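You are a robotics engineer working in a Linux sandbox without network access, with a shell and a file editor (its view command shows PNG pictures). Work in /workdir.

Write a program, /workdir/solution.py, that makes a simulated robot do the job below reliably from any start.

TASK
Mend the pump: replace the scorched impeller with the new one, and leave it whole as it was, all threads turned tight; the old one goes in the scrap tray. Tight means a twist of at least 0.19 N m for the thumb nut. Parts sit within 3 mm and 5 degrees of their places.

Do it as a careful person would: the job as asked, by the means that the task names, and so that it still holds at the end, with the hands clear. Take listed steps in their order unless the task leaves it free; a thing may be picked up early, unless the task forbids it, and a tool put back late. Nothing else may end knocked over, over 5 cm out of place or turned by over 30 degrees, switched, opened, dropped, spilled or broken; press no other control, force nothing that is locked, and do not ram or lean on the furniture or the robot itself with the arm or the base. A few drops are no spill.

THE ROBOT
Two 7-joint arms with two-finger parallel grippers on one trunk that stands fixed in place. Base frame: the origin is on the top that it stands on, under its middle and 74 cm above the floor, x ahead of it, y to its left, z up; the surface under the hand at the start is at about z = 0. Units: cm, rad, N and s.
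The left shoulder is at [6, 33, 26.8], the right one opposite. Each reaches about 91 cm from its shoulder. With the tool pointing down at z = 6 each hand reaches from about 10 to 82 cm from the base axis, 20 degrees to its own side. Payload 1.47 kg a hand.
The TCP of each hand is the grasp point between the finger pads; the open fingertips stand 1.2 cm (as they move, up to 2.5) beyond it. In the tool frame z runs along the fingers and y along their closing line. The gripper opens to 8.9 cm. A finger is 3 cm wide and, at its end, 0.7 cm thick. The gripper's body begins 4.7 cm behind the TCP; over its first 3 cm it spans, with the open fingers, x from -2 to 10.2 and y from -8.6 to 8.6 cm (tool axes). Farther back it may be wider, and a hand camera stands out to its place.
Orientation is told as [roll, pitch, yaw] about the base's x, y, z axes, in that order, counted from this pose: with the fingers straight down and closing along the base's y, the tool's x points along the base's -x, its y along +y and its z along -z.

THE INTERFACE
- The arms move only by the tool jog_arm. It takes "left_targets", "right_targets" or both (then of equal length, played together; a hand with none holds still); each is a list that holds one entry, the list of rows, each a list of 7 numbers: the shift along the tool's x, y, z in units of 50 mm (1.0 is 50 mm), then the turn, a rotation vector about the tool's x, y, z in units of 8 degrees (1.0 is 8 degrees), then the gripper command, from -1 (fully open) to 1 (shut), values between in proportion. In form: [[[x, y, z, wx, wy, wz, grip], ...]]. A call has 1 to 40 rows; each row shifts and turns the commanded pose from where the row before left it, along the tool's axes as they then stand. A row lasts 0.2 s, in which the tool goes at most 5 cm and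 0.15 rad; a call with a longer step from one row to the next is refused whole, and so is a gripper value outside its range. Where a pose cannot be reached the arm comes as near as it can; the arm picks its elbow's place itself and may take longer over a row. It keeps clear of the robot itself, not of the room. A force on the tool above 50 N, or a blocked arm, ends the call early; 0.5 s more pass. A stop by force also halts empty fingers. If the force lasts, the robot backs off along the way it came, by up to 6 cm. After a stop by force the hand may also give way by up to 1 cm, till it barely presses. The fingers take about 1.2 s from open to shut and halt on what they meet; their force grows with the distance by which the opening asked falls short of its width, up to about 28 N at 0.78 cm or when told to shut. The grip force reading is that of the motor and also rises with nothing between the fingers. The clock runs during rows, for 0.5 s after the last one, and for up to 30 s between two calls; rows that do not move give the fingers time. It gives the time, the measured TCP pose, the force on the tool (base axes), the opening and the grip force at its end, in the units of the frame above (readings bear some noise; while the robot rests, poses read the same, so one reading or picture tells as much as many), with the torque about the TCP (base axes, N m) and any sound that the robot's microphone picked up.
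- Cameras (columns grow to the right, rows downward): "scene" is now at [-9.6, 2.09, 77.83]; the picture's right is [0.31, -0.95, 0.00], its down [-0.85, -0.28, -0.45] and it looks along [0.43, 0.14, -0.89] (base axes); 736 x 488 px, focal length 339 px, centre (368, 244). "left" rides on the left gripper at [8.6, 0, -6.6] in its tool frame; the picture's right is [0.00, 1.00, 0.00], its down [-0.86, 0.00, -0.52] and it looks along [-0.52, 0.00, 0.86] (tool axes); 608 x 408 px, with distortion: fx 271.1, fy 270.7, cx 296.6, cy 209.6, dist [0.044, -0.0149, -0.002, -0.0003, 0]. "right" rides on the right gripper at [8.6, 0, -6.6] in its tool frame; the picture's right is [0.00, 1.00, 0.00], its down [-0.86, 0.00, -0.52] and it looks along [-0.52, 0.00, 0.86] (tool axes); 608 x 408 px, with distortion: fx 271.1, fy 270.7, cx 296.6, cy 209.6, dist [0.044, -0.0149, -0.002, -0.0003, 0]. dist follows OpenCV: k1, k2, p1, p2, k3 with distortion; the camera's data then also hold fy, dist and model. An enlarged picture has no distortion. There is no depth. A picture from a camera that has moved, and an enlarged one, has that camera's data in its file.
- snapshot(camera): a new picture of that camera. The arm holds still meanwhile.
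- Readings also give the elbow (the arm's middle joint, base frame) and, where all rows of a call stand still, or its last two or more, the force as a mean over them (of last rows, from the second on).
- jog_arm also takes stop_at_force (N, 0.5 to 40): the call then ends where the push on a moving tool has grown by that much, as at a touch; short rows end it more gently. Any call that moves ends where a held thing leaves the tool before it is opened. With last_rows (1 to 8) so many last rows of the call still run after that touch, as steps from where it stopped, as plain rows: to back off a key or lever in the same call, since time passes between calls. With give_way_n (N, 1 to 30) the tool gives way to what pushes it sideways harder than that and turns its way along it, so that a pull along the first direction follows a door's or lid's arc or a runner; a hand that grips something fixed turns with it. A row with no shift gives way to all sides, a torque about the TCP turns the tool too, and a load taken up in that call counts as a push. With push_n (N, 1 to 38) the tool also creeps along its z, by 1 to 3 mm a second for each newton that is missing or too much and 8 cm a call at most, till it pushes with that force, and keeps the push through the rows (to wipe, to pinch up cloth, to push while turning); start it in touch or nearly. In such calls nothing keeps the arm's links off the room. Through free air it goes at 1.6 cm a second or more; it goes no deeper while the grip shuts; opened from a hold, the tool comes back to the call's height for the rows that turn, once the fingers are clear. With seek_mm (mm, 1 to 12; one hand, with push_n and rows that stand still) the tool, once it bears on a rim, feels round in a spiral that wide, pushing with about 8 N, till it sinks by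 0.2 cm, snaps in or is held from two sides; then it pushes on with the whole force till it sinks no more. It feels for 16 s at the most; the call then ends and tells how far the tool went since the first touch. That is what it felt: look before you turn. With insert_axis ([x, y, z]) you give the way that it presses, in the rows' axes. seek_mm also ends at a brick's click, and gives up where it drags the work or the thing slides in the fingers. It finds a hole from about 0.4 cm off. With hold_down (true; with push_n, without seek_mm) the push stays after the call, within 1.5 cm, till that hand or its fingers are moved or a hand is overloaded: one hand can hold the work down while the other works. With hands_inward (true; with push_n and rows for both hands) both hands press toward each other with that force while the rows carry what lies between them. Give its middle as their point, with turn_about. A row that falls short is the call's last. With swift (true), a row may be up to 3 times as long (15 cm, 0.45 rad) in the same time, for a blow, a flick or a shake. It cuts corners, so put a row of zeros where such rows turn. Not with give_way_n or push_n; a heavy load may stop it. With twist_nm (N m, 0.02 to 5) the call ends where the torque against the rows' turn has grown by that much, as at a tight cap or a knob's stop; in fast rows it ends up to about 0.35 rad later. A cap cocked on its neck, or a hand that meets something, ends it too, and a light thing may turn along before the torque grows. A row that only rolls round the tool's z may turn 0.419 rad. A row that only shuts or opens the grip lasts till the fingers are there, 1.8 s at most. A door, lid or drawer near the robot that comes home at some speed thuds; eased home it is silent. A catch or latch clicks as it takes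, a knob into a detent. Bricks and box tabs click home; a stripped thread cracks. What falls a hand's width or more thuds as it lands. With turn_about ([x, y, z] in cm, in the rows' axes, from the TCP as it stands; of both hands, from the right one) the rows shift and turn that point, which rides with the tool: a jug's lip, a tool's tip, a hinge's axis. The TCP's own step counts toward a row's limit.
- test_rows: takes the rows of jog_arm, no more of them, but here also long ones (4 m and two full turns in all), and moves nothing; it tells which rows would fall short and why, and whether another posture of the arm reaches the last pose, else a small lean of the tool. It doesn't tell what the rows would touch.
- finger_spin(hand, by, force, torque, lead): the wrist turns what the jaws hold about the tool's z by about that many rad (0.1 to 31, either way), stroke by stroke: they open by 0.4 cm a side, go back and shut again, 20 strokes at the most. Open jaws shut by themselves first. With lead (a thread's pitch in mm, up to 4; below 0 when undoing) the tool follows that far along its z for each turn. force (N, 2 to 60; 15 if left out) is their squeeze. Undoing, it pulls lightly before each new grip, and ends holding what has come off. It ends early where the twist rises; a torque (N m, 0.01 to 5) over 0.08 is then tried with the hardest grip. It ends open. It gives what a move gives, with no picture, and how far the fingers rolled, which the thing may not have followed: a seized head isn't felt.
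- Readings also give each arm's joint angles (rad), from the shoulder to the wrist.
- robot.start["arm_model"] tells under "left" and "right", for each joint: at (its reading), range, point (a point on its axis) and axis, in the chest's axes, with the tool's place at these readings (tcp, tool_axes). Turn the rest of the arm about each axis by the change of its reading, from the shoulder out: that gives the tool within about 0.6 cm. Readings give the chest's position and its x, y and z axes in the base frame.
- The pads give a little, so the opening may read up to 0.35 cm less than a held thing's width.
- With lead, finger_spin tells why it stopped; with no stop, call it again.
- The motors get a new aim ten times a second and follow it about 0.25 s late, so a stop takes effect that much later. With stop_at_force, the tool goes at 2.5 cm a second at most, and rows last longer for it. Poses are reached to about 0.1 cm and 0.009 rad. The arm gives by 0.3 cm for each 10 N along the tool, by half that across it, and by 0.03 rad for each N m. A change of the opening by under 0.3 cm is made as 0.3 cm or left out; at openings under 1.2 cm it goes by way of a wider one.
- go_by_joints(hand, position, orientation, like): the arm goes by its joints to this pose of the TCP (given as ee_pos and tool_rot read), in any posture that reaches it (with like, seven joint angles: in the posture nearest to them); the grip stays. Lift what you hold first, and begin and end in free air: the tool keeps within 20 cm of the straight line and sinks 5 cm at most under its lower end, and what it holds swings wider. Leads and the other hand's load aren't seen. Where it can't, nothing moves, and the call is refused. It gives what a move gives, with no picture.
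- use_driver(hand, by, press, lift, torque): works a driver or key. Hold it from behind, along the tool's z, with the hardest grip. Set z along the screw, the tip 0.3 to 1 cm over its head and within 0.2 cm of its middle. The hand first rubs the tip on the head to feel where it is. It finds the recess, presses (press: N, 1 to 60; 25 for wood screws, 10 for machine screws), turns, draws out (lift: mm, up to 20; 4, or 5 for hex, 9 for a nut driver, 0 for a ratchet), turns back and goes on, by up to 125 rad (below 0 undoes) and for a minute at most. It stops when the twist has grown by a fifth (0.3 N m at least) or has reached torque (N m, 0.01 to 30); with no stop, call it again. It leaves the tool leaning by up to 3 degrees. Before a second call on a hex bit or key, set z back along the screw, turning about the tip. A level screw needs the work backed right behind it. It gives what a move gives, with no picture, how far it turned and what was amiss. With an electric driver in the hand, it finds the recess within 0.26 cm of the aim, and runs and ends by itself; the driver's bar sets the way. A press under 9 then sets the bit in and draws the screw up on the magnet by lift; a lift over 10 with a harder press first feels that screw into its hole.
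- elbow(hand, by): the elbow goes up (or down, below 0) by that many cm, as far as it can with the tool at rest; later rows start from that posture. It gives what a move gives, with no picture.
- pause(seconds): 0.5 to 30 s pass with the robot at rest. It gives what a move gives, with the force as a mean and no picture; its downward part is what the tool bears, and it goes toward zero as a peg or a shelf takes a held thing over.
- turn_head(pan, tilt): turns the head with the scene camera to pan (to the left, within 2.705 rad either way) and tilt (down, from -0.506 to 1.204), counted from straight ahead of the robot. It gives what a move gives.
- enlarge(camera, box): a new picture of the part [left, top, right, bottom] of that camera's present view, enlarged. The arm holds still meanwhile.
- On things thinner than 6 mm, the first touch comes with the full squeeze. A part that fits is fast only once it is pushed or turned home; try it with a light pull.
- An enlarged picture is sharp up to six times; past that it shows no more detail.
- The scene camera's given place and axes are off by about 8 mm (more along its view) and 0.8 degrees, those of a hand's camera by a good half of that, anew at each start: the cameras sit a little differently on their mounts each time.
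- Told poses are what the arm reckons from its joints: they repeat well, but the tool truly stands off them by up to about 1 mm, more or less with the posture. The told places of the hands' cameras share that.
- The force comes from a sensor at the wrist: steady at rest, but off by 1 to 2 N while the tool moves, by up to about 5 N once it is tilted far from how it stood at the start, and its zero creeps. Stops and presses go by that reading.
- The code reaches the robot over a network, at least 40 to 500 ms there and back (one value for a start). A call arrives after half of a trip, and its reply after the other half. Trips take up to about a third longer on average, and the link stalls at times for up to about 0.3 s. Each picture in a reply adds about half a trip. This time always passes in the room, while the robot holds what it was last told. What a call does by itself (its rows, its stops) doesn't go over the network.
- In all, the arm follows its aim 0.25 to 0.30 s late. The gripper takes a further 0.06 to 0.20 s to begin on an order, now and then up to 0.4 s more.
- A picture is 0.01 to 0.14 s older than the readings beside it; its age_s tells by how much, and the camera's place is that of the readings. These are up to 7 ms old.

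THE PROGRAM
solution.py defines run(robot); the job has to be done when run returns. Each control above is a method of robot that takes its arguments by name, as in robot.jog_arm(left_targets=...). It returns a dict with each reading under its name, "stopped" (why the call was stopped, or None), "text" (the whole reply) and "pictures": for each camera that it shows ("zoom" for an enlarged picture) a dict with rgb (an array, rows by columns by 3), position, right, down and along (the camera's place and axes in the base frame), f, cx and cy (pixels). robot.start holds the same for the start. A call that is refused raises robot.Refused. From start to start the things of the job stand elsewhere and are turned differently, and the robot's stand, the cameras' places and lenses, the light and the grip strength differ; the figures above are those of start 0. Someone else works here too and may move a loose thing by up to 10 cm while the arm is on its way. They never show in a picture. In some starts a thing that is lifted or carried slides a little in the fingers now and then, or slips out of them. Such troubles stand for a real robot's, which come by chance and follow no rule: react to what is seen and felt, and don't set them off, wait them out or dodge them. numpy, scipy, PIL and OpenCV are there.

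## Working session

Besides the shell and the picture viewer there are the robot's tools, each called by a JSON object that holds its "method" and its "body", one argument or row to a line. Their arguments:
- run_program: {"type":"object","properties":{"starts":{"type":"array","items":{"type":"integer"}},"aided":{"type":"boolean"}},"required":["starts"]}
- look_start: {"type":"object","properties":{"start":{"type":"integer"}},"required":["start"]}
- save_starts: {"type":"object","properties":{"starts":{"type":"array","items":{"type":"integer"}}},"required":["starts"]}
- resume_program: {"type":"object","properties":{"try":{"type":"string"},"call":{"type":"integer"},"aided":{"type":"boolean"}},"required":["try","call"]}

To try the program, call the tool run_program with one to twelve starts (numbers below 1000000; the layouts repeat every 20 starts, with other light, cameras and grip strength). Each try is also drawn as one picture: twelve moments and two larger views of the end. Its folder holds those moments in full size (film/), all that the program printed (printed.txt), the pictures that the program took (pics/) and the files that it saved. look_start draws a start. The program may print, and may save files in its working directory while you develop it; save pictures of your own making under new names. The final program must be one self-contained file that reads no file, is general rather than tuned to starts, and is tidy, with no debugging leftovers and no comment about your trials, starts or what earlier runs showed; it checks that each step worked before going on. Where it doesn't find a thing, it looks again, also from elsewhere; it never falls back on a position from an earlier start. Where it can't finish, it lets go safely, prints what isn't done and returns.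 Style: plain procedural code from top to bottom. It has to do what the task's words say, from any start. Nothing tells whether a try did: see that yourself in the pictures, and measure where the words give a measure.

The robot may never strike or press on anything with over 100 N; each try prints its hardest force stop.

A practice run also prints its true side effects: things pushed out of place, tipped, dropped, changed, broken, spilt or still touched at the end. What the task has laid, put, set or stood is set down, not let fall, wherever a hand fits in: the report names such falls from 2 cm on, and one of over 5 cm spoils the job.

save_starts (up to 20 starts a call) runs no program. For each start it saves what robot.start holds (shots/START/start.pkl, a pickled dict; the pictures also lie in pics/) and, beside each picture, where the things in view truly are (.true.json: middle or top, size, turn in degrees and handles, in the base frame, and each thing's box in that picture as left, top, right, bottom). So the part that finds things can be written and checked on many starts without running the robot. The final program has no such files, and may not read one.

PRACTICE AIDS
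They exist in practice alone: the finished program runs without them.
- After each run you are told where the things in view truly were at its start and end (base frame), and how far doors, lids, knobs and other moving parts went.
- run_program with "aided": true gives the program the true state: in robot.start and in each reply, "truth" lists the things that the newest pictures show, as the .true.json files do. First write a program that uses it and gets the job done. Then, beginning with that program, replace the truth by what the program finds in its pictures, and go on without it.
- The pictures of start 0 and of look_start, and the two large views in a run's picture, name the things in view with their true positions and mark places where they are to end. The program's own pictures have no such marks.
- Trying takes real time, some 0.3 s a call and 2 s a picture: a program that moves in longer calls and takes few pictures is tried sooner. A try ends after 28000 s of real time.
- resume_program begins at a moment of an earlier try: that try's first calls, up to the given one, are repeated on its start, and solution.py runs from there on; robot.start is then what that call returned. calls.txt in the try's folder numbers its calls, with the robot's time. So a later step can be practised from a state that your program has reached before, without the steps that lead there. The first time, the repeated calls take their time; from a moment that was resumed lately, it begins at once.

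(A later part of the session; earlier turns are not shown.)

```bash
cd /workdir; wc -l dev/src/*.py; cat dev/src/10_head.py dev/src/20_motion.py
```

```text
   80 dev/src/10_head.py
  215 dev/src/20_motion.py
  357 dev/src/30_vision.py
  232 dev/src/40_room.py
  298 dev/src/50_parts.py
  419 dev/src/60_pump.py
   88 dev/src/70_run.py
 1689 total
"""Replaces the pump's scorched impeller with the new one. Units: cm, degrees, N and N m."""
import contextlib
import functools
import itertools
import math
from types import SimpleNamespace

import cv2
import numpy as np
from scipy.ndimage import (binary_closing, binary_dilation, binary_fill_holes, binary_opening,
                           distance_transform_edt, grey_closing, label, maximum_filter)
from scipy.optimize import least_squares
from scipy.spatial.transform import Rotation

HANDS = ("right", "left")
OTHER = {"right": "left", "left": "right"}
FINGERS_DOWN = np.diag([-1.0, 1.0, -1.0])
FULL_OPENING = 8.9
TRAVEL_HEIGHT, TALLEST_THING, LOW_THING = 23.0, 27.5, 4.0
WRIST = SimpleNamespace(behind=28.0, radius=10.0)
MAX_SWING = 160
LEANS = (0, 12, -12, 24, -24, 36, 48)
# Each arm's rest as place, yaw and joint angles. LEAST_Y keeps the left hand off the resting right arm.
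REST = {"left": ([-48.0, 35.0, 42.0], -100.0, [-3.0, 0.33, 0.0, 1.07, 0.0, 1.75, -1.75]),
        "right": ([42.0, -33.0, 44.0], -90.0, [0.0, -0.35, 0.0, 1.8, 0.0, 1.7, -1.57])}
LEAST_Y = {"left": -8.0, "right": -math.inf}
LOOKOUTS = [("right", [26.0, -8.0, 33.0]), ("right", [24.0, 16.0, 33.0]),
            ("left", [28.0, 46.0, 36.0]), ("left", [32.0, 26.0, 36.0])]

STUD_RADIUS = 5.2
PUMP = SimpleNamespace(reach=7.3, radius=3.5, rim=10.1, shaft=11.8)
PLATE = SimpleNamespace(half_side=4.6, height=0.5, turn_from_outlet=62.5)
TRAY = SimpleNamespace(half_sides=np.array([6.5, 5.5]), height=2.5, floor=0.4)
THREAD_PITCH, THREAD_START = 0.08, 10.2
SNUG, TIGHT_ENOUGH, TIGHT = 0.12, 0.23, 0.28

# Heights count from a part's underside. rings: (radius, height) of its round edges seen from above.
# cylinders: (radius, from, to) of its bulk. grasp: the TCP's height to hold it. seat, rim: its
# underside's height in the pump, and where it would land if it missed its shaft or studs.
# tilts: how it can come to rest. waist: where it is gripped when it has fallen over. hang: how far it
# then reaches under the grip. tipping: the hand's leans to take it then, and to set it down upright.
NUT = SimpleNamespace(
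    rings=[(1.17, 3.3)], cylinders=[(0.7, 0, 1.9), (1.22, 1.9, 3.3)], colour="gold",
    radius=1.25, reach=1.25, height=3.3, grasp=4.6, width=2.5, opening=3.7, seat=9.6, rim=10.8,
    tilts=(0, 90, 180), waist=2.6, hang=3.0, tipping=(-20, 62))
COVER = SimpleNamespace(
    rings=[(1.09, 4.7), (1.35, 4.7), (3.10, 2.02), (3.40, 1.67)], cylinders=[(1.35, 2, 4.7), (3.4, 0, 2)],
    colour="grey", radius=3.4, reach=7.3, height=4.7, grasp=5.1, width=2.8, opening=4.5, seat=9.0, rim=10.8,
    tilts=(0,), waist=0.3, hang=12.5, tipping=(-35, 55))
BUSH = SimpleNamespace(
    rings=[(0.34, 1.02), (0.90, 1.02)], cylinders=[(0.9, 0, 1.02)], colour="black",
    radius=0.9, reach=0.9, height=1.0, grasp=2.75, width=1.7, opening=3.2, seat=10.28, rim=11.8,
    tilts=(0, 90), waist=0.5, hang=0.9, tipping=(0, 62))
NEW_IMPELLER = SimpleNamespace(
    rings=[(0.34, 3.72), (0.78, 3.72), (2.48, 2.8)], cylinders=[(1.7, 0, 2.5), (2.48, 2.5, 3.5)], colour="grey",
    radius=2.5, reach=2.5, height=3.7, grasp=4.8, width=4.9, opening=6.2, seat=6.55, rim=11.8,
    tilts=(0, 73, 180), waist=2.65, hang=3.4, tipping=(0, 62))
OLD_IMPELLER = SimpleNamespace(**{**vars(NEW_IMPELLER), "colour": "brown", "grasp": 4.87})
BORE = (0.34, 0, 1.0)

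# The radii of the round edges on the cover's underside, and that side's tilt and height when it lies overturned.
COVER_RIM, COVER_EAR = (3.42, 2.8), (0.93, 0.38)
COVER_OVERTURNED = [(124, 3.8), (138, 4.4), (152, 4.8), (179, 4.7)]

# Shifts along the tool's x and y at which a part that has landed on its shaft or stud is tried again.
FEEL_AROUND = [(0, 0), (0.25, 0), (-0.25, 0), (0, 0.25), (0, -0.25)]

CELL = 0.25
BENCH = np.stack(np.meshgrid(np.arange(-10, 62, CELL), np.arange(-35, 70, CELL), [0.0],
                             indexing="ij"), -1)[:, :, 0]


class Unfinished(Exception):
    """A step could not be done."""


class Slipped(Exception):
    """The held part has left the fingers."""


# ---------------------------------------------------------------- moving the arms

def call(job, control, **arguments):
    reply = getattr(job.robot, control)(**arguments)
    job.now.update(reply)
    return reply


def wrap(angle):
    return (angle + 180) % 360 - 180


def heading(yaw):
    return np.array([math.cos(math.radians(yaw)), math.sin(math.radians(yaw)), 0.0])


def yaw_of(vector):
    return math.degrees(math.atan2(vector[1], vector[0]))


def at_height(point, z):
    return np.array([point[0], point[1], z], float)


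def tool_axes(yaw, lean=0.0):
    """The hand's camera lies opposite to heading(yaw); a positive lean lifts it."""
    return Rotation.from_euler("yz", [lean, yaw], degrees=True).as_matrix() @ FINGERS_DOWN


def tool_angles(axes):
    """Yaw and lean, read off the closing line so that they hold at any lean."""
    yaw = yaw_of(axes[:, 1]) - 90
    return yaw, math.degrees(math.atan2(-axes[:, 2] @ heading(yaw), -axes[2, 2]))


def measured_pose(job, hand):
    turn = Rotation.from_euler("xyz", job.now[hand + "_tool_rot"]).as_matrix()
    return np.array(job.now[hand + "_ee_pos"], float), turn @ FINGERS_DOWN


def polar(job, hand, point):
    """Distance and bearing of a point from the hand's shoulder."""
    way = np.asarray(point)[:2] - job.shoulder[hand]
    return math.hypot(*way), yaw_of(way)


def swing_at(job, hand, point, yaw):
    """How far the wrist is rolled from the middle of its range at this point and yaw."""
    return wrap(yaw - polar(job, hand, point)[1] + 180)


def present_swing(job, hand):
    place, axes = job.aim[hand]
    swing = swing_at(job, hand, place, tool_angles(axes)[0])
    joint = math.degrees(job.now[hand + "_joint angles"][6]) * job.wrist_sense[hand]
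    return joint + wrap(swing - joint)


def grip_command(opening):
    return float(np.clip(1 - 2 * opening / FULL_OPENING, -1, 1))


def rows_through(job, hand, poses, step=4.0, turn=0.14):
    """Rows that lead from the commanded pose through the given poses."""
    place, axes = job.aim[hand]
    grip = grip_command(job.opening[hand])
    rows = []
    for next_place, next_axes in poses:
        shift = next_place - place
        rotation = Rotation.from_matrix(axes.T @ next_axes).as_rotvec()
        count = math.ceil(max(np.linalg.norm(shift) / step, np.linalg.norm(rotation) / turn, 1e-6))
        for _ in range(count):
            row = [*(axes.T @ shift / count / 5), *(np.degrees(rotation) / count / 8), grip]
            rows.append([float(value) for value in row])
            axes = axes @ Rotation.from_rotvec(rotation / count).as_matrix()
        place = next_place
    return rows


def jog(job, hand, rows, **options):
    """Plays rows and keeps track of the commanded pose. Gives the reason of a stop, or None."""
    for first in range(0, len(rows), 40):
        batch = rows[first:first + 40]
        reply = call(job, "jog_arm", **{hand + "_targets": [batch]}, **options)
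        stopped = reply["stopped"]
        place, axes = job.aim[hand]
        for row in batch:
            place = place + axes @ row[:3] * 5
            axes = axes @ Rotation.from_rotvec(np.array(row[3:6]) * 8, degrees=True).as_matrix()
        job.aim[hand] = place, axes
        if not stopped and ("out of reach" in reply["text"] or np.linalg.norm(measured_pose(job, hand)[0] - place) > 0.8):
            stopped = "fell short"
        if stopped:
            job.aim[hand] = measured_pose(job, hand)
        if job.held and job.held[0] == hand and reply[hand + "_width"] < job.held[1].gripped_width - 0.7:
            raise Slipped
        job.bumps += any(words in (stopped or "") for words in ("passed its limit", "was blocked"))
        if job.bumps > 2:
            job.bumps = 0
            raise Unfinished("the arm keeps running into something")
        if stopped:
            return stopped
    return None


def still_rows(job, hand, count):
    return [[0, 0, 0, 0, 0, 0, grip_command(job.opening[hand])]] * count


def roll_rows(job, hand, angle):
    """Rows that roll the tool by that many degrees, clockwise as seen from above."""
    count = math.ceil(abs(angle) / 23.5)
    return [[0, 0, 0, 0, 0, angle / count / 8, grip_command(job.opening[hand])] for _ in range(count)]


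def set_fingers(job, hand, opening):
    job.opening[hand] = opening
    jog(job, hand, still_rows(job, hand, 1))
    return job.now[hand + "_width"]


def move(job, hand, place, axes=None, step=4.0, **options):
    """Moves in a straight line."""
    start, place = job.aim[hand][0], np.asarray(place, float)
    axes = job.aim[hand][1] if axes is None else axes
    stopped = jog(job, hand, rows_through(job, hand, [(place, axes)], step), **options)
    if stopped and "row's line" in stopped:
        way = (place - start) / np.linalg.norm(place - start)
        job.aim[hand] = start + way * (way @ (job.aim[hand][0] - start)), axes
    return stopped


def under_hand(part):
    return part.kind.hang + 1.5 if part.tilt else part.kind.grasp + 2 * part.askew


def safe_height(job, hand, place, axes, things):
    """How high over the place the hand has to be for it and what it holds to pass over these solids
    and over whatever else may stand there."""
    points = hand_points(round(job.now[hand + "_width"])) @ axes.T
    if job.held and job.held[0] == hand:
        points = np.concatenate([points, *ring_points([(0, 0, -under_hand(job.held[1]), job.held[1].kind.reach)], 12)])
    points = points + at_height(place, 0)
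    tops = np.where(read_map(job.headroom, points) > 1.5, LOW_THING, TALLEST_THING - 1.5)
    for middle, radius, _, top in things:
        tops = np.maximum(tops, top * (apart(points, middle) < radius + 1.5))
    return max(place[2], (tops + 1.5 - points[:, 2]).max())


def stages_between(first, last):
    """Even steps from one (radius, bearing, height, swing, lean) about the shoulder to another.
    A strong sideways lean is taken and given up on the spot: rolled while it leans, the wrist may flip over."""
    upright = [end * [1, 1, 1, 1, 0] for end in (first, last) if end[4] > 30 and abs(end[3]) > 60]
    stages = [first]
    for end in [*upright, last]:
        out, around, up, roll, tip = end - stages[-1]
        arc = math.radians(around) * max(first[0], last[0])
        count = math.ceil(max(np.linalg.norm([out, arc, up]) / 3.9, math.hypot(around + roll, tip) / 7.9, 1))
        stages += list(np.linspace(stages[-1], end, count + 1)[1:])
    return np.array(stages)


def route(job, hand, place, yaw, lean=0.0):
    """Poses that lead up, round the shoulder without unwinding the wrist too far, and down. The way bends
    inwards if that keeps it lower. A part is carried no higher than it has to be."""
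    (start, axes), things = job.aim[hand], solids(job, job.held and job.held[1])
    ends = np.array([[*polar(job, hand, start), start[2], present_swing(job, hand), tool_angles(axes)[1]],
                     [*polar(job, hand, place), place[2], swing_at(job, hand, place, yaw), lean]])
    ends[:, 2] = 0 if job.held and job.held[0] == hand else np.maximum(ends[:, 2], TRAVEL_HEIGHT)
    radii, bearings, levels, swings, leans = stages_between(*ends).T
    arc, sweep = math.radians(np.ptp(bearings)) * radii.max(), (bearings - bearings[0]) / (np.ptp(bearings) + 1e-6)
    ways = []
    for bend in (0, min(arc / 8, 4), min(arc / 4, 8)):
        bent = radii - np.minimum((radii - 28).clip(0), bend * np.abs(np.sin(np.pi * sweep)))
        poses = [(at_height(job.shoulder[hand], z) + radius * heading(bearing), tool_axes(swing + bearing - 180, tilt))
                 for radius, bearing, z, swing, tilt in zip(bent, bearings, levels, swings, leans)]
        heights = grey_closing(maximum_filter([safe_height(job, hand, *pose, things) for pose in poses], 3), 3)
        heights[[0, -1]] = np.maximum(heights[[0, -1]], [start[2], place[2]])
        ways.append((heights.mean() + bend / 8, [(at_height(at, z), axes) for (at, axes), z in zip(poses, heights)]))
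    return min(ways, key=lambda way: way[0])[1] + [(np.asarray(place, float), tool_axes(yaw, lean))]


def can_reach(job, hand, poses):
    rows = rows_through(job, hand, poses[:-2:len(poses) // 12 + 1] + poses[-2:], step=100, turn=2)
    return hand + " hand would fall short" not in job.robot.test_rows(**{hand + "_targets": [rows]})


def follow(job, hand, poses, **options):
    return jog(job, hand, rows_through(job, hand, poses), **options)


def rest(job, hand):
    """Moves an arm out of the other's way and into a plain posture; the left one faces away."""
    place, yaw, joints = REST[hand]
    if np.linalg.norm(job.aim[hand][0] - place) > 2:
        follow(job, hand, route(job, hand, place, yaw))
        with contextlib.suppress(job.robot.Refused):
            call(job, "go_by_joints", hand=hand, position=place, orientation=[0, 0, math.radians(yaw)], like=joints)
        job.aim[hand] = measured_pose(job, hand)


def get_to(job, hand, place, yaw, lean=0.0):
    """Whether the hand got to that pose; close to something tall, it feels its way down. An arm that
    keeps falling short sets out again from its rest, unless it would carry a part off the bench."""
    guard = {"stop_at_force": 6} if safe_height(job, hand, place, tool_axes(yaw, lean), []) > place[2] + 2 else {}
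    for attempt in range(3):
        if attempt == 2 and (hand == "right" or job.held is None):
            rest(job, hand)
        poses = route(job, hand, place, yaw, lean)
        stopped = follow(job, hand, poses[:-1]) or follow(job, hand, poses[-1:], **guard)
        if stopped != "fell short":
            break
    return not stopped
```

```bash
cd /workdir; cat dev/src/30_vision.py dev/src/40_room.py
```

```text
# ---------------------------------------------------------------- pictures

def make_view(camera, picture):
    return SimpleNamespace(
        camera=camera, rgb=np.asarray(picture["rgb"], np.float32), origin=np.array(picture["position"], float),
        axes=np.array([picture["right"], picture["down"], picture["along"]], float).T,
        f=picture["f"], centre=np.array([picture["cx"], picture["cy"]]) - 0.5)


def project(view, mount, points):
    """Pixels of points; mount corrects the camera's given place and axes."""
    axes = view.axes @ Rotation.from_rotvec(mount[3:6]).as_matrix()
    local = (points - view.origin - view.axes @ mount[:3]) @ axes
    return view.centre + view.f * local[..., :2] / np.maximum(local[..., 2:], 0.01)


def look(job, camera, point=None, span=None):
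    """An undistorted picture: of span cm round a point, or of all that the camera sees."""
    whole = SimpleNamespace(**vars(job.first_view[camera]))
    size = np.array(whole.rgb.shape[1::-1])
    box = np.array([[0, 0], size])
    if point is not None:
        if camera in HANDS:
            (place, axes), (first_place, first_axes) = measured_pose(job, camera), job.first_pose[camera]
            whole.origin = place + axes @ first_axes.T @ (whole.origin - first_place)
            whole.axes = axes @ first_axes.T @ whole.axes
        half = size / 2 * np.clip(span * pixels_per_cm(whole, point) / size[1], 1 / 6, 1)
        middle = np.clip(project(whole, job.mount[camera], point), half, size - half)
        box = np.array([middle - half, middle + half])
    reply = call(job, "enlarge", camera=camera, box=[int(round(edge)) for edge in box.ravel()])
    return make_view(camera, reply["pictures"]["zoom"])


def sample(image, pixels, outside=0.0):
    grid = np.clip(pixels, -9, 9999).astype(np.float32).reshape(len(pixels), -1, 2)
    values = cv2.remap(image, grid[..., 0], grid[..., 1], cv2.INTER_LINEAR, borderValue=[outside] * 4)
    return values.reshape(pixels.shape[:-1] + image.shape[2:])


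def tones(view):
    """Redness, yellowness and brightness, as logarithms."""
    red, green, blue = cv2.split(np.log(cv2.GaussianBlur(view.rgb, (0, 0), 0.8) + 4))
    return cv2.merge([red - green, green - blue, green])


def learn_wood(job, view):
    """The bench top's colour is this camera's standard for all other colours."""
    seen = sample(tones(view), project(view, job.mount[view.camera], BENCH[80:190:2, ::2]), np.nan)
    seen = seen[np.isfinite(seen).all(-1)]
    warm = seen[(seen[:, 1] > np.percentile(seen[:, 1], 80) - 0.15)]
    job.wood[view.camera] = np.median(warm, axis=0)


def colours(job, view, points):
    """For each colour, where the view shows it at these points. In a wide view, small black things blur."""
    seen = sample(tones(view), project(view, job.mount[view.camera], points), np.nan)
    red, yellow, light = np.moveaxis(seen - job.wood[view.camera], -1, 0)
    return {"wood": (np.abs(red) < 0.09) & (yellow > -0.15) & (yellow < 0.22) & (light > -1.2),
            "grey": (yellow < -0.13) & (yellow > -0.85) & (red < 0.03) & (light > -0.9),
            "black": (yellow < -0.1) & (red < 0.03) & (light < (-0.4 if view.f > 600 else 0)),
            "brown": (red > 0.09) & (yellow < 0.35),
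            "gold": yellow > 0.35}


def disc(radius):
    steps = np.arange(-int(radius / CELL), int(radius / CELL) + 1) * CELL
    return np.hypot(*np.meshgrid(steps, steps)) <= radius


def disc_mean(mask, radius):
    return cv2.filter2D(mask.astype(np.float32), -1, disc(radius) / disc(radius).sum())


def colour_share(job, view, colour, middle, radius):
    """How much of a level disc shows that colour."""
    points = ring_points([(*middle, radius * share) for share in (0.4, 0.7, 1.0)], 24)
    return colours(job, view, points)[colour].mean()


def patch_scores(mask, radius):
    """How well each cell lies in a round patch of that radius with none of the like around it."""
    inner, outer = radius + 0.8, radius + 2.0
    around = (disc_mean(mask, outer) * outer ** 2 - disc_mean(mask, inner) * inner ** 2) / (outer ** 2 - inner ** 2)
    return disc_mean(mask, radius * 0.85) - 1.3 * around


def spot_part(job, view, kind):
    """Places on the bench or in the tray where a patch has this kind's colour and size, the likeliest first."""
    seen = colours(job, view, BENCH + [0, 0, kind.height * 0.7])
    scores = patch_scores(seen[kind.colour], kind.radius)
    scores *= np.minimum(3 * disc_mean(seen["wood"] | seen["gold"], kind.radius + 2), 1)
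    scores = cv2.GaussianBlur(scores, (0, 0), 1.5)
    cells = np.argwhere((scores == maximum_filter(scores, 13)) & (scores > 0.35))
    return [BENCH[i, j] for i, j in sorted(cells, key=lambda cell: -scores[tuple(cell)])]


def bulk_points(kind, tilt, yaw):
    """Points (cylinder, point, xyz) about a part's waist; tipped, its underside faces heading(yaw)."""
    rings = ring_points([(0, 0, z - kind.waist, radius) for radius, *ends in kind.cylinders for z in ends], 16)
    return rings.reshape(-1, 32, 3) @ Rotation.from_euler("yz", [-tilt, yaw], degrees=True).as_matrix().T


def hidden_cells(eye, cylinders, grid):
    """The cells of a level grid that these cylinders hide from the eye."""
    cell = grid[1, 0, 0] - grid[0, 0, 0]
    image = np.zeros(grid.shape[:2], np.uint8)
    for points in cylinders:
        cast = eye + (points - eye) * (eye[2] - grid[0, 0, 2]) / (eye[2] - points[:, 2:])
        corners = np.rint((cast - grid[0, 0])[:, 1::-1] / cell * 16).astype(np.int32)
        cv2.fillConvexPoly(image, cv2.convexHull(corners), 1, shift=4)
    return image > 0


def resting(place, yaw=0.0, tilt=0, waist=(0, 0, 0), cant=(0, 0, 0), askew=False):
    """How a part rests. place: the floor under its middle. askew: it stands, but not on level ground.
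    One that has fallen over is gripped at place + waist by a hand turned by cant, a rotation vector."""
    return dict(place=np.array(place, float), yaw=yaw, tilt=tilt, waist=np.array(waist, float),
                cant=np.array(cant, float), askew=askew)


def match_shape(job, view, part, near, reach):
    """The way of resting that best covers a patch of the part's colour, or None. Known things are left out."""
    kind, eye = part.kind, view.origin + view.axes @ job.mount[view.camera][:3]
    grid = near + kind.radius / 15 / CELL * (BENCH[:160, :160] - BENCH[80, 80])
    others = [ring_points([(*middle[:2], z, radius + 0.1) for z in ends], 16).reshape(-1, 3)
              for middle, radius, *ends in solids(job, part)]
    free = ~hidden_cells(eye, others, grid) & (read_map(job.headroom, grid) > 0)
    mask = binary_fill_holes(binary_closing(colours(job, view, grid)[kind.colour], iterations=2))
    mask = binary_opening(mask & free, iterations=2)
    cores, count = label(binary_opening(mask, disc(4.5 * CELL)))
    poses = [(tilt, yaw) for tilt in kind.tilts for yaw in range(0, 360 if tilt % 180 else 1, 5)]
    best, found = 0.78, None
    for patch in (binary_dilation(cores == index, iterations=6, mask=mask) for index in range(1, count + 1)):
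        if not 300 < patch.sum() < 2500 or apart(grid[patch].mean(0), near) > kind.radius + reach:
            continue
        for tilt, yaw in poses:
            points = bulk_points(kind, tilt, yaw)
            place, waist = grid[patch].mean(0), [0, 0, -points[..., 2].min()]
            for _ in range(3):
                hidden = hidden_cells(eye, points + place + waist, grid) & free
                shift = grid[patch].mean(0) - grid[hidden if hidden.any() else patch].mean(0)
                place = place + shift * (1 - waist[2] / (eye[2] - near[2]))
            overlap = (hidden & patch).sum() / (hidden | patch).sum()
            if overlap > best:
                best, found = overlap, resting(place, yaw, tilt, waist)
    trace("shape", best, found and (found["tilt"], found["yaw"], found["place"]))
    return found


def spot_pump(job, view):
    """Middle and yaw of the likeliest triangle of brass knobs, or None."""
    knobs = patch_scores(colours(job, view, BENCH + [0, 0, 12.9])["gold"], 1.25)
    knobs = maximum_filter(disc_mean(knobs, 0.5), 3)
    best, found = 0.0, None
    for yaw in range(0, 120, 4):
        shifts = [np.rint(-STUD_RADIUS / CELL * heading(yaw + turn)[:2]).astype(int) for turn in (0, 120, 240)]
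        three = np.array([np.roll(knobs, shift, (0, 1)) for shift in shifts])
        scores = cv2.GaussianBlur((three.mean(0) + three.min(0) - np.maximum(knobs, 0)) / 2, (0, 0), 1)
        if scores.max() > max(best, 0.35):
            best, found = scores.max(), (BENCH.reshape(-1, 3)[scores.argmax()], yaw)
    return found


def spot_tray(job, view):
    """The yellow tray's middle and the yaw of its long side, or None unless the view shows nearly all of it."""
    mask = colours(job, view, BENCH + [0, 0, 2.0])["gold"]
    mask = binary_opening(binary_fill_holes(binary_closing(mask, disc(0.4))), disc(1.6))
    patches, count = label(mask)
    for index in range(1, count + 1):
        cells = np.argwhere(patches == index).astype(np.float32)
        middle, sides, angle = cv2.minAreaRect(cells)
        short, long = sorted(np.array(sides) * CELL)
        if 9.5 < short < 13.5 and 11.5 < long < 16 and len(cells) > 0.75 * sides[0] * sides[1]:
            return BENCH[0, 0] + at_height(middle, 0) * CELL, angle + 90 * (sides[1] > sides[0])
    return None


# ---------------------------------------------------------------- fitting round edges

def ring_points(rings, count=48):
    """Points (ring, point, xyz) on level rings given as (x, y, z, radius)."""
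    angles = np.linspace(0, 2 * np.pi, count, endpoint=False)
    circle = np.stack([np.cos(angles), np.sin(angles), 0 * angles], -1)
    rings = np.array(rings, float)
    return rings[:, None, :3] + rings[:, None, 3:] * circle


def part_points(kind, studs=()):
    """A part's round edges about its underside's middle; with studs, the cover's holes as well."""
    holes = [(*stud[:2], 0.5, 0.38) for stud in studs]
    return ring_points([(0, 0, z, radius) for radius, z in kind.rings] + holes)


def pump_points(stud_angles):
    knobs = [part_points(NUT) + at_height(STUD_RADIUS * heading(angle), NUT.seat) for angle in stud_angles]
    return np.concatenate([part_points(COVER) + [0, 0, COVER.seat]] + knobs)


def pose_at(place=(0, 0, 0), yaw=0.0, tilt=0.0, towards=0.0):
    """x, y, z, yaw, and the x and y of a rotation vector that tilts the part's top towards a heading."""
    return np.array([*place, yaw, *tilt * heading(towards + 90)[:2]], float)


def posed(points, pose):
    turn = Rotation.from_rotvec([*pose[4:], 0], degrees=True) * Rotation.from_euler("z", pose[3], degrees=True)
    return points @ turn.as_matrix().T + pose[:3]


def normals(pixels):
    along = np.roll(pixels, -1, -2) - np.roll(pixels, 1, -2)
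    return along[..., ::-1] * [1, -1] / np.maximum(np.linalg.norm(along, axis=-1, keepdims=True), 1e-6)


def pixels_per_cm(view, point):
    return view.f / max((point - view.origin) @ view.axes[:, 2], 1.0)


def best_match(view, mount, points, poses, reach):
    """The one of these poses, shifted by reach at most, at which most of the rings lie along edges."""
    scale = pixels_per_cm(view, posed(points[0], poses[0]).mean(0))
    step = max(reach / 22, 1.5 / scale)
    smooth = cv2.GaussianBlur(np.sqrt(view.rgb), (0, 0), 0.6 * step * scale)
    slopes = [cv2.Sobel(smooth, cv2.CV_32F, *order) * step * scale / 8 for order in ((1, 0), (0, 1))]
    steps = step * np.arange(-int(reach / step), int(reach / step) + 1)
    shifts = np.array([(x, y, 0) for x in steps for y in steps if math.hypot(x, y) <= reach])
    best, found = -1.0, None
    for pose in poses:
        across = normals(project(view, mount, posed(points, pose)))[:, ::2, None, :]
        pixels = project(view, mount, posed(points[:, ::2], pose) + shifts[:, None, None])
        dx, dy = (sample(slope, pixels) for slope in slopes)
        on = np.linalg.norm(dx * across[..., 0] + dy * across[..., 1], axis=-1)
        off = np.linalg.norm(dy * across[..., 0] - dx * across[..., 1], axis=-1)
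        scores = (np.maximum(on - off, 0) / (on + off + 0.2)).mean((1, 2))
        if scores.max() > best:
            best, found = scores.max(), pose + pose_at(shifts[scores.argmax()])
    return found


def nearest_edges(view, pixels, window):
    """For each pixel of a ring: the strongest edge across it, its direction and whether there is one."""
    across = normals(pixels)
    offsets = np.arange(-window - 0.5, window + 0.51, 0.25)
    smooth = cv2.GaussianBlur(np.sqrt(view.rgb), (0, 0), 0.8)
    profile = sample(smooth, pixels[..., None, :] + across[..., None, :] * offsets[:, None], np.nan)
    slope = np.linalg.norm(profile[..., 4:, :] - profile[..., :-4, :], axis=-1)
    inside = np.isfinite(slope).all(-1)
    slope, offsets = np.nan_to_num(slope), offsets[2:-2]
    top, strength = slope.argmax(-1), slope.max(-1)
    weights = np.maximum(slope - 0.7 * strength[..., None], 0) * (np.abs(offsets - offsets[top][..., None]) < 1.6)
    shift = (weights * offsets).sum(-1) / (weights.sum(-1) + 1e-9)
    real = inside & (strength > 0.2) & (top > 0) & (top < len(offsets) - 1)
    return pixels + across * shift[..., None], across, real


def fit_edges(views, outline, values, spread, scale):
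    """Changes the values, each by about its spread at most, till outline(view, values) lies on
    the edges. Gives them with the share of the outline that then does."""
    first = np.array(values, float)
    for window in np.maximum(np.array([0.13, 0.1, 0.08]) * scale, [3, 2.5, 2]):
        edges = [nearest_edges(view, outline(view, values), window) for view in views]

        def misfit(change):
            gaps = [((outline(view, first + change * spread) - edge) * across).sum(-1)[real]
                    for view, (edge, across, real) in zip(views, edges)]
            softened = np.concatenate(gaps) / (window / 4)
            return np.concatenate([np.sign(softened) * np.sqrt(np.log1p(softened ** 2)), change])

        values = first + spread * least_squares(misfit, (values - first) / spread, max_nfev=12).x
    gaps = [np.abs(((outline(view, values) - edge) * across).sum(-1))
            for view, (edge, across, _) in zip(views, edges)]
    return values, np.mean([real & (gap < 0.6 * window) for gap, (_, _, real) in zip(gaps, edges)])


def fit_pose(job, view, points, pose, shift, rise, turn=0.0, tilt=0.0):
    """Refines a pose within about these limits."""
    mount, spread = job.mount[view.camera], np.maximum([shift, shift, rise, turn, tilt, tilt], 1e-6)
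    return fit_edges([view], lambda view, values: project(view, mount, posed(points, values)),
                     pose, spread, pixels_per_cm(view, posed(points[0], pose).mean(0)))


def fit_pump(job, views, middle, yaw):
    """Finds the pump's middle, its studs' angles and the hand camera's true mount, all at once."""
    angles = yaw + np.array([0.0, 120.0, 240.0])
    points = pump_points(angles)
    targets = []
    for view in views:
< truncated lines 287-303 >
...atch(views[0], values[:6], part_points(NUT), [pose_at(knob)], 1.2)
        values[8 + index] = yaw_of(knob[:2] - values[6:8])
    return fit_edges(views, outline, values, spread, pixels_per_cm(views[-1], at_height(middle, 12)))


def stud_offsets(job):
    return np.array([at_height(nut.home - job.pump.place, 0) for nut in job.nuts])


def match_raised(job, view, kind, near, reach):
    """How a part rests when it stands on something near this place, told by its top's edges; or None."""
    mount, fits = job.mount[view.camera], []
    top = ring_points([(0, 0, 0, radius) for radius, _ in kind.rings[:2]])
    for tilt, towards in [(0, 0)] + [(22, towards) for towards in range(0, 360, 60)]:
        poses = [pose_at(near + [0, 0, kind.height + z], 0, tilt, towards) for z in np.arange(-1.2, 2.4, 0.7)]
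        pose = fit_pose(job, view, top, best_match(view, mount, top, poses, reach), 0.5, 1, 0, 15)[0]
        fits.append(fit_pose(job, view, top, pose, 0.5, 1, 0, 15))
    pose, share = max(fits, key=lambda fit: fit[1])
    coloured = kind is COVER or colour_share(job, view, kind.colour, pose[:3], kind.rings[:2][-1][0] * 0.9) > 0.5
    trace("raised", pose, share, coloured)
    pads = kind.grasp - 1.5
    place = posed(np.array([0, 0, pads - kind.height]), pose) - [0, 0, pads]
    if share < 0.7 or not coloured or np.hypot(*pose[4:]) > 40 or place[2] < near[2] - 1.5 or place[2] < -0.5:
        return None
    return resting(place, askew=True)


def match_overturned_cover(job, view, near, reach):
    """How the cover rests when it lies upside down near this place, or None. Its highest ear is its waist."""
    mount, studs, fits = job.mount[view.camera], stud_offsets(job), []
    rim = ring_points([(0, 0, 0, radius) for radius in COVER_RIM])
    ears = ring_points([(*stud, radius) for stud in studs for radius in COVER_EAR])
    for (tilt, height), side in itertools.product(COVER_OVERTURNED, (0, 120, 240)):
        poses = [pose_at(near + [0, 0, height], 0, tilt, side + turn) for turn in range(0, 120, 8)]
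        pose = fit_pose(job, view, rim, best_match(view, mount, rim, poses, reach), 0.5, 0.5, 0, 10)[0]
        pose = best_match(view, mount, ears, [pose + pose_at(yaw=yaw) for yaw in range(0, 360, 3)], 0.2)
        for _ in range(2):
            pose, share = fit_pose(job, view, np.concatenate([rim, ears]), pose, 0.5, 0.5, 3, 5)
        sight = (view.origin - pose[:3]) / np.linalg.norm(view.origin - pose[:3])
        facing = sight @ (pose[:3] - posed(np.array([0, 0, 1]), pose))
        fits.append((pose, share * (facing > 0.2 and np.hypot(*pose[4:]) > 110)))
    pose, share = max(fits, key=lambda fit: fit[1])
    trace("overturned cover", pose, share)
    if share < 0.7:
        return None
    stud = max(studs, key=lambda stud: posed(stud, pose)[2])
    across = posed(np.cross(stud, [0, 0, 1]), pose) - pose[:3]
    yaw = yaw_of(across) - 90
    if heading(yaw) @ (posed(stud, pose) - pose[:3]) > 0:
        yaw, across = yaw + 180, -across
    place = at_height(pose, near[2])
    return resting(place, yaw, round(np.hypot(*pose[4:])) % 180 or 179, posed(1.1 * stud + [0, 0, COVER.waist], pose) - place,
                   math.asin(across[2] / STUD_RADIUS) * heading(yaw))


# ---------------------------------------------------------------- room on the bench

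def apart(points, middle):
    return np.linalg.norm((np.asarray(points) - middle)[..., :2], axis=-1)


def footprints(job, ignore=None):
    """(middle, radius) of the pump and the parts on the bench, but for the one ignored."""
    things = [job.pump] + [part for part in job.parts if part.where == "bench"]
    return [(thing.place, thing.kind.reach) for thing in things if thing is not ignore and thing.place is not None]


def outside_tray(job, points):
    """How far outside the tray's walls points lie; below zero for those inside."""
    if job.tray.place is None:
        return np.full(np.shape(points)[:-1], math.inf)
    local = (points - job.tray.place) @ Rotation.from_euler("z", job.tray.yaw, degrees=True).as_matrix()
    return (np.abs(local[..., :2]) - TRAY.half_sides).max(-1)


def on_floor(job, point):
    return at_height(point, TRAY.floor if outside_tray(job, point) < 0 else 0)


def large_patches(mask):
    patches = label(mask)[0]
    return mask & (np.bincount(patches.ravel())[patches] * CELL ** 2 > 60)


def redraw_map(job):
    """Whatever isn't bare bench or a known thing is in the way, and counts as tall if it is large and broad
    or runs off the map. job.room and job.headroom are the distances from the low and from the tall part."""
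    job.bare |= outside_tray(job, BENCH) < 2.5
    for middle, radius in footprints(job):
        job.bare |= apart(BENCH, middle) < radius + 1.5
    taken = disc_mean(job.bare, 0.8) < 0.5
    tall = taken & large_patches(binary_opening(taken, disc(2.5), border_value=1))
    job.room, job.headroom = ((distance_transform_edt(~mask) - distance_transform_edt(mask)) * CELL
                              for mask in (taken & ~tall, tall))


def add_to_map(job, view):
    """A hand's camera can see under what leans at the back, so it only maps the front."""
    trusted = (BENCH[..., 0] < 40) | (view.camera == "scene")
    job.bare |= large_patches(colours(job, view, BENCH)["wood"]) & trusted
    redraw_map(job)


def read_map(distances, points):
    return sample(distances, (points - BENCH[0, 0])[..., 1::-1] / CELL)


def survey(job, camera):
    """A wide view, which also goes into the map and tells where the tray is now."""
    view = look(job, camera, np.array([24.0, 14.0, 0.0]), 75) if camera == "scene" else look(job, camera)
    if camera not in job.wood:
        learn_wood(job, view)
    job.tray.place, job.tray.yaw = spot_tray(job, view) or (job.tray.place, job.tray.yaw)
    add_to_map(job, view)
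    return view


def cover_arms(job):
    """Where the cover's ears and outlet lie, told from its middle; the outlet is in the widest gap."""
    studs = stud_offsets(job)
    between = min((one + other for one, other in itertools.combinations(studs, 2)), key=np.linalg.norm)
    outlet = [radius * between / np.linalg.norm(between) for radius in (4.2, 5.4, 6.6)]
    return np.array([*studs, *0.8 * studs, *outlet])


def solids(job, ignore):
    """(middle, radius, bottom, top) of upright cylinders that make up the pump and the parts.
    With the pump, the parts in it are ignored as well."""
    if job.pump.place is None:
        return []
    found, arms = [], cover_arms(job)
    if ignore is not job.pump:
        yaw = yaw_of(arms[-1]) + PLATE.turn_from_outlet
        found += [(job.pump.place + 4.4 * heading(yaw + turn), 1.5, 0, PLATE.height) for turn in (45, 135, 225, 315)]
        found += [(job.pump.place, radius, 0, top)
                  for radius, top in ((PLATE.half_side, PLATE.height), (PUMP.radius, COVER.seat), (0.3, PUMP.shaft))]
        found += [(job.pump.place + arm, 0.95, COVER.seat - 0.8, COVER.rim) for arm in arms[:6]]
    for part in job.parts:
        if part is ignore or part.place is None or (part.where == "pump" and ignore is job.pump):
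            continue
        z = part.place[2]
        if part.tilt:
            found.append((part.place, part.kind.reach + 0.8, z, z + part.waist[2] + part.kind.radius))
            continue
        found += [(part.place, radius, z + low, z + high) for radius, low, high in part.kind.cylinders]
        if part is job.cover:
            found += [(arm, 0.95, z, z + 1.6) for arm in posed(arms, pose_at(part.place, part.yaw))]
    return found


@functools.cache
def hand_points(opening):
    """Points on the fingers, the gripper's body and the wrist, in the tool's axes."""
    half = opening / 2
    # z, half the width along x, and from where to where it spans along y
    sections = np.array([(-28, 3.5, 0, 3.5), (-14, 3.5, 0, 3.5), (-9, 4, 0, 5), (-7, 3, 0, 8.6), (-4.7, 2, 0, 8.6),
                         (-4.6, 2, half, 8.6), (-0.5, 1.7, half, half + 2.3), (2.5, 1.5, half, half + 0.8)])
    points = [(x, y, z) for x in (6, 10.2) for y in (-3, 0, 3) for z in (-4.7, -9)]
    for z in [*range(-28, -9, 3), -9, -7, *np.linspace(-4.7, 2.5, 8)]:
        wide, inner, outer = (np.interp(z, sections[:, 0], column) for column in sections.T[1:])
        points += [(x, y * side, z) for x in (-wide, 0, wide) for y in np.linspace(inner, outer, 4) for side in (1, -1)]
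    return np.array(points)


def clearance(job, place, axes, opening, ignore):
    """The least gap between the things around and the hand, on its way down and along its fingers to this pose.
    The map takes what leans back for upright, so reaching a little into that counts as a narrow gap."""
    way = [place - back * axes[:, 2] + [0, 0, up] for back, up in ((0, 0), (3, 0), (6, 0), (6, 3), (6, 6), (6, 9))]
    points = np.concatenate([point + hand_points(opening) @ axes.T for point in way])
    z = points[:, 2]
    walls = outside_tray(job, points) * np.sign(outside_tray(job, place)) - 0.7
    tall = read_map(job.headroom, points)[z < TALLEST_THING]
    gaps = [np.maximum(tall - 1, (tall + 2.5) / 8), np.maximum(walls, z - TRAY.height),
            np.maximum(read_map(job.room, points), z - LOW_THING)]
    gaps += [np.max([apart(points, middle) - radius, bottom - z, z - top], 0)
             for middle, radius, bottom, top in solids(job, ignore)]
    return np.concatenate(gaps).min()


def tip_depth(axes):
    """How far the shut fingers' lowest corner lies under the TCP."""
    return 1.5 * abs(axes[2, 0]) - 2.5 * axes[2, 2]


def opening_for(hand, part):
    """Wider where the part's place is known less well, but for the overturned cover's narrow ear."""
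    if part.tilt and part.kind is COVER:
        return COVER.opening
    return part.kind.opening + 1.6 * bool(part.tilt or part.askew or hand == "left")


def grasp_pose(part, base, yaw, lean):
    """The TCP's place and axes to hold a part that rests on base, with the fingertips clear of the floor.
    The pads bear 1.5 cm beyond the TCP. A fallen part is held deeper, and the bush at their edge."""
    axes = Rotation.from_rotvec(part.cant).as_matrix() @ tool_axes(yaw, lean)
    if part.tilt:
        place = base + part.waist + axes @ [0.7 * (part.kind is BUSH), 0, -0.8]
    else:
        place = base + [0, 0, part.kind.grasp - 1.5] - 1.5 * axes[:, 2]
    too_low = max(base[2] + tip_depth(axes) + 0.25 - place[2], 0)
    return place + too_low * (axes[:, 2] / axes[2, 2] if part.tilt and lean < 50 else np.array([0, 0, 1])), axes


def station_gap(job, hand, part, base, ignore, yaw, lean):
    """The hand's clearance when it holds a part on base; endless below zero if the arm can't do that.
    A strong lean must not straighten the wrist, the strongest ones have to go sideways, and none
    may bring the bulky wrist near the pump or something tall."""
    distance, swing = polar(job, hand, base)[0], abs(swing_at(job, hand, base, yaw))
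    least, most = (74, 106) if lean > 50 else (74 * (lean > 30 and distance < 48), MAX_SWING)
    if not least <= swing <= most or distance > 73 + abs(lean) / 3 or base[1] < LEAST_Y[hand]:
        return -math.inf
    place, axes = grasp_pose(part, base, yaw, lean)
    wrist = place - WRIST.behind * axes[:, 2]
    at_hand, at_wrist = read_map(job.headroom, np.array([place, wrist]))
    if wrist[2] < TALLEST_THING + 2 and at_wrist < min(at_hand, WRIST.radius):
        return -math.inf
    if wrist[2] < PUMP.shaft + WRIST.radius and apart(wrist, job.pump.place) < PUMP.radius + WRIST.radius:
        return -math.inf
    return clearance(job, place, axes, opening_for(hand, part), ignore)


def roomy_yaws(job, hand, part, stations, least_gap, yaws):
    """Those yaws at which the hand has room to hold the part at every station, the best first.
    A station is (base, thing to ignore, turn added to the yaw, lean)."""
    first, options = stations[0][0], []
    for yaw in polar(job, hand, first)[1] + np.arange(30, 331, 15) if yaws is None else yaws:
        gap = min(station_gap(job, hand, part, base, ignore, yaw + turn, lean) for base, ignore, turn, lean in stations)
        if gap > least_gap:
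            options.append((min(gap, 4) - abs(swing_at(job, hand, first, yaw) - present_swing(job, hand)) / 400, yaw))
    return [yaw for _, yaw in sorted(options, reverse=True)]


def choose_yaw(job, hand, part, stations, least_gap=0.1, yaws=None):
    """The best roomy yaw with which the arm reaches every station, or None."""
    for yaw in roomy_yaws(job, hand, part, stations, least_gap, yaws):
        routes = (route(job, hand, grasp_pose(part, base, yaw + turn, lean)[0], yaw + turn, lean)
                  for base, _, turn, lean in stations)
        if all(can_reach(job, hand, poses) for poses in routes):
            return yaw
    return None


def spots_between(job, things, part, hands):
    """Places between these things that suit the part and these hands, the roomiest and nearest first."""
    gaps = [job.room, job.headroom, outside_tray(job, BENCH) - 1]
    gaps += [apart(BENCH, middle) - radius for middle, radius in things]
    gap = np.min(gaps, 0) - part.kind.reach
    from_pump = apart(BENCH, job.pump.place)
    from_shoulder = {hand: apart(BENCH, at_height(job.shoulder[hand], 0)) for hand in HANDS}
    headroom = np.min([job.headroom, from_pump - PUMP.reach] + [far - 14 for far in from_shoulder.values()], 0)
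    merit = 2 * np.minimum(gap, 5) + np.minimum(headroom, 12) - apart(BENCH, part.place) / 6
    usable = (gap > 0.5) & (BENCH[..., 0] > 6) & (BENCH[..., 0] < 46)
    for hand in hands:
        usable &= (from_shoulder[hand] > 26) & (from_shoulder[hand] < 66) & (BENCH[..., 1] > LEAST_Y[hand] + 3)
    spots = []
    while usable.any() and len(spots) < 50:
        spots.append(BENCH[usable][merit[usable].argmax()])
        usable &= apart(BENCH, spots[-1]) > 4
    return spots


def free_spots(job, part, hands):
    """Places to set the held part down; last of all the one it came from.
    While the cover has yet to come off, the best place for it is kept free."""
    view = survey(job, "scene")
    things = footprints(job, part)
    things += [(place, kind.radius) for kind in (NUT, BUSH, NEW_IMPELLER) for place in spot_part(job, view, kind)]
    if job.cover.where == job.old.where == "pump":
        things += [(spot, COVER.reach) for spot in spots_between(job, things, job.cover, ["right"])[:1]]
    return spots_between(job, things, part, hands) + [part.place] * int(part.place[2] < TRAY.floor)


def views_around(job):
    """Wide views from one place after another, for as long as the caller goes on looking."""
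    yield survey(job, "scene")
    for hand, place in LOOKOUTS:
        rest(job, OTHER[hand])
        for swing in (140, -140):
            poses = route(job, hand, place, swing + polar(job, hand, place)[1] - 180)[:-1]
            if can_reach(job, hand, poses):
                follow(job, hand, poses)
                yield survey(job, hand)
    for hand in HANDS:
        rest(job, hand)
    yield survey(job, "scene")
```

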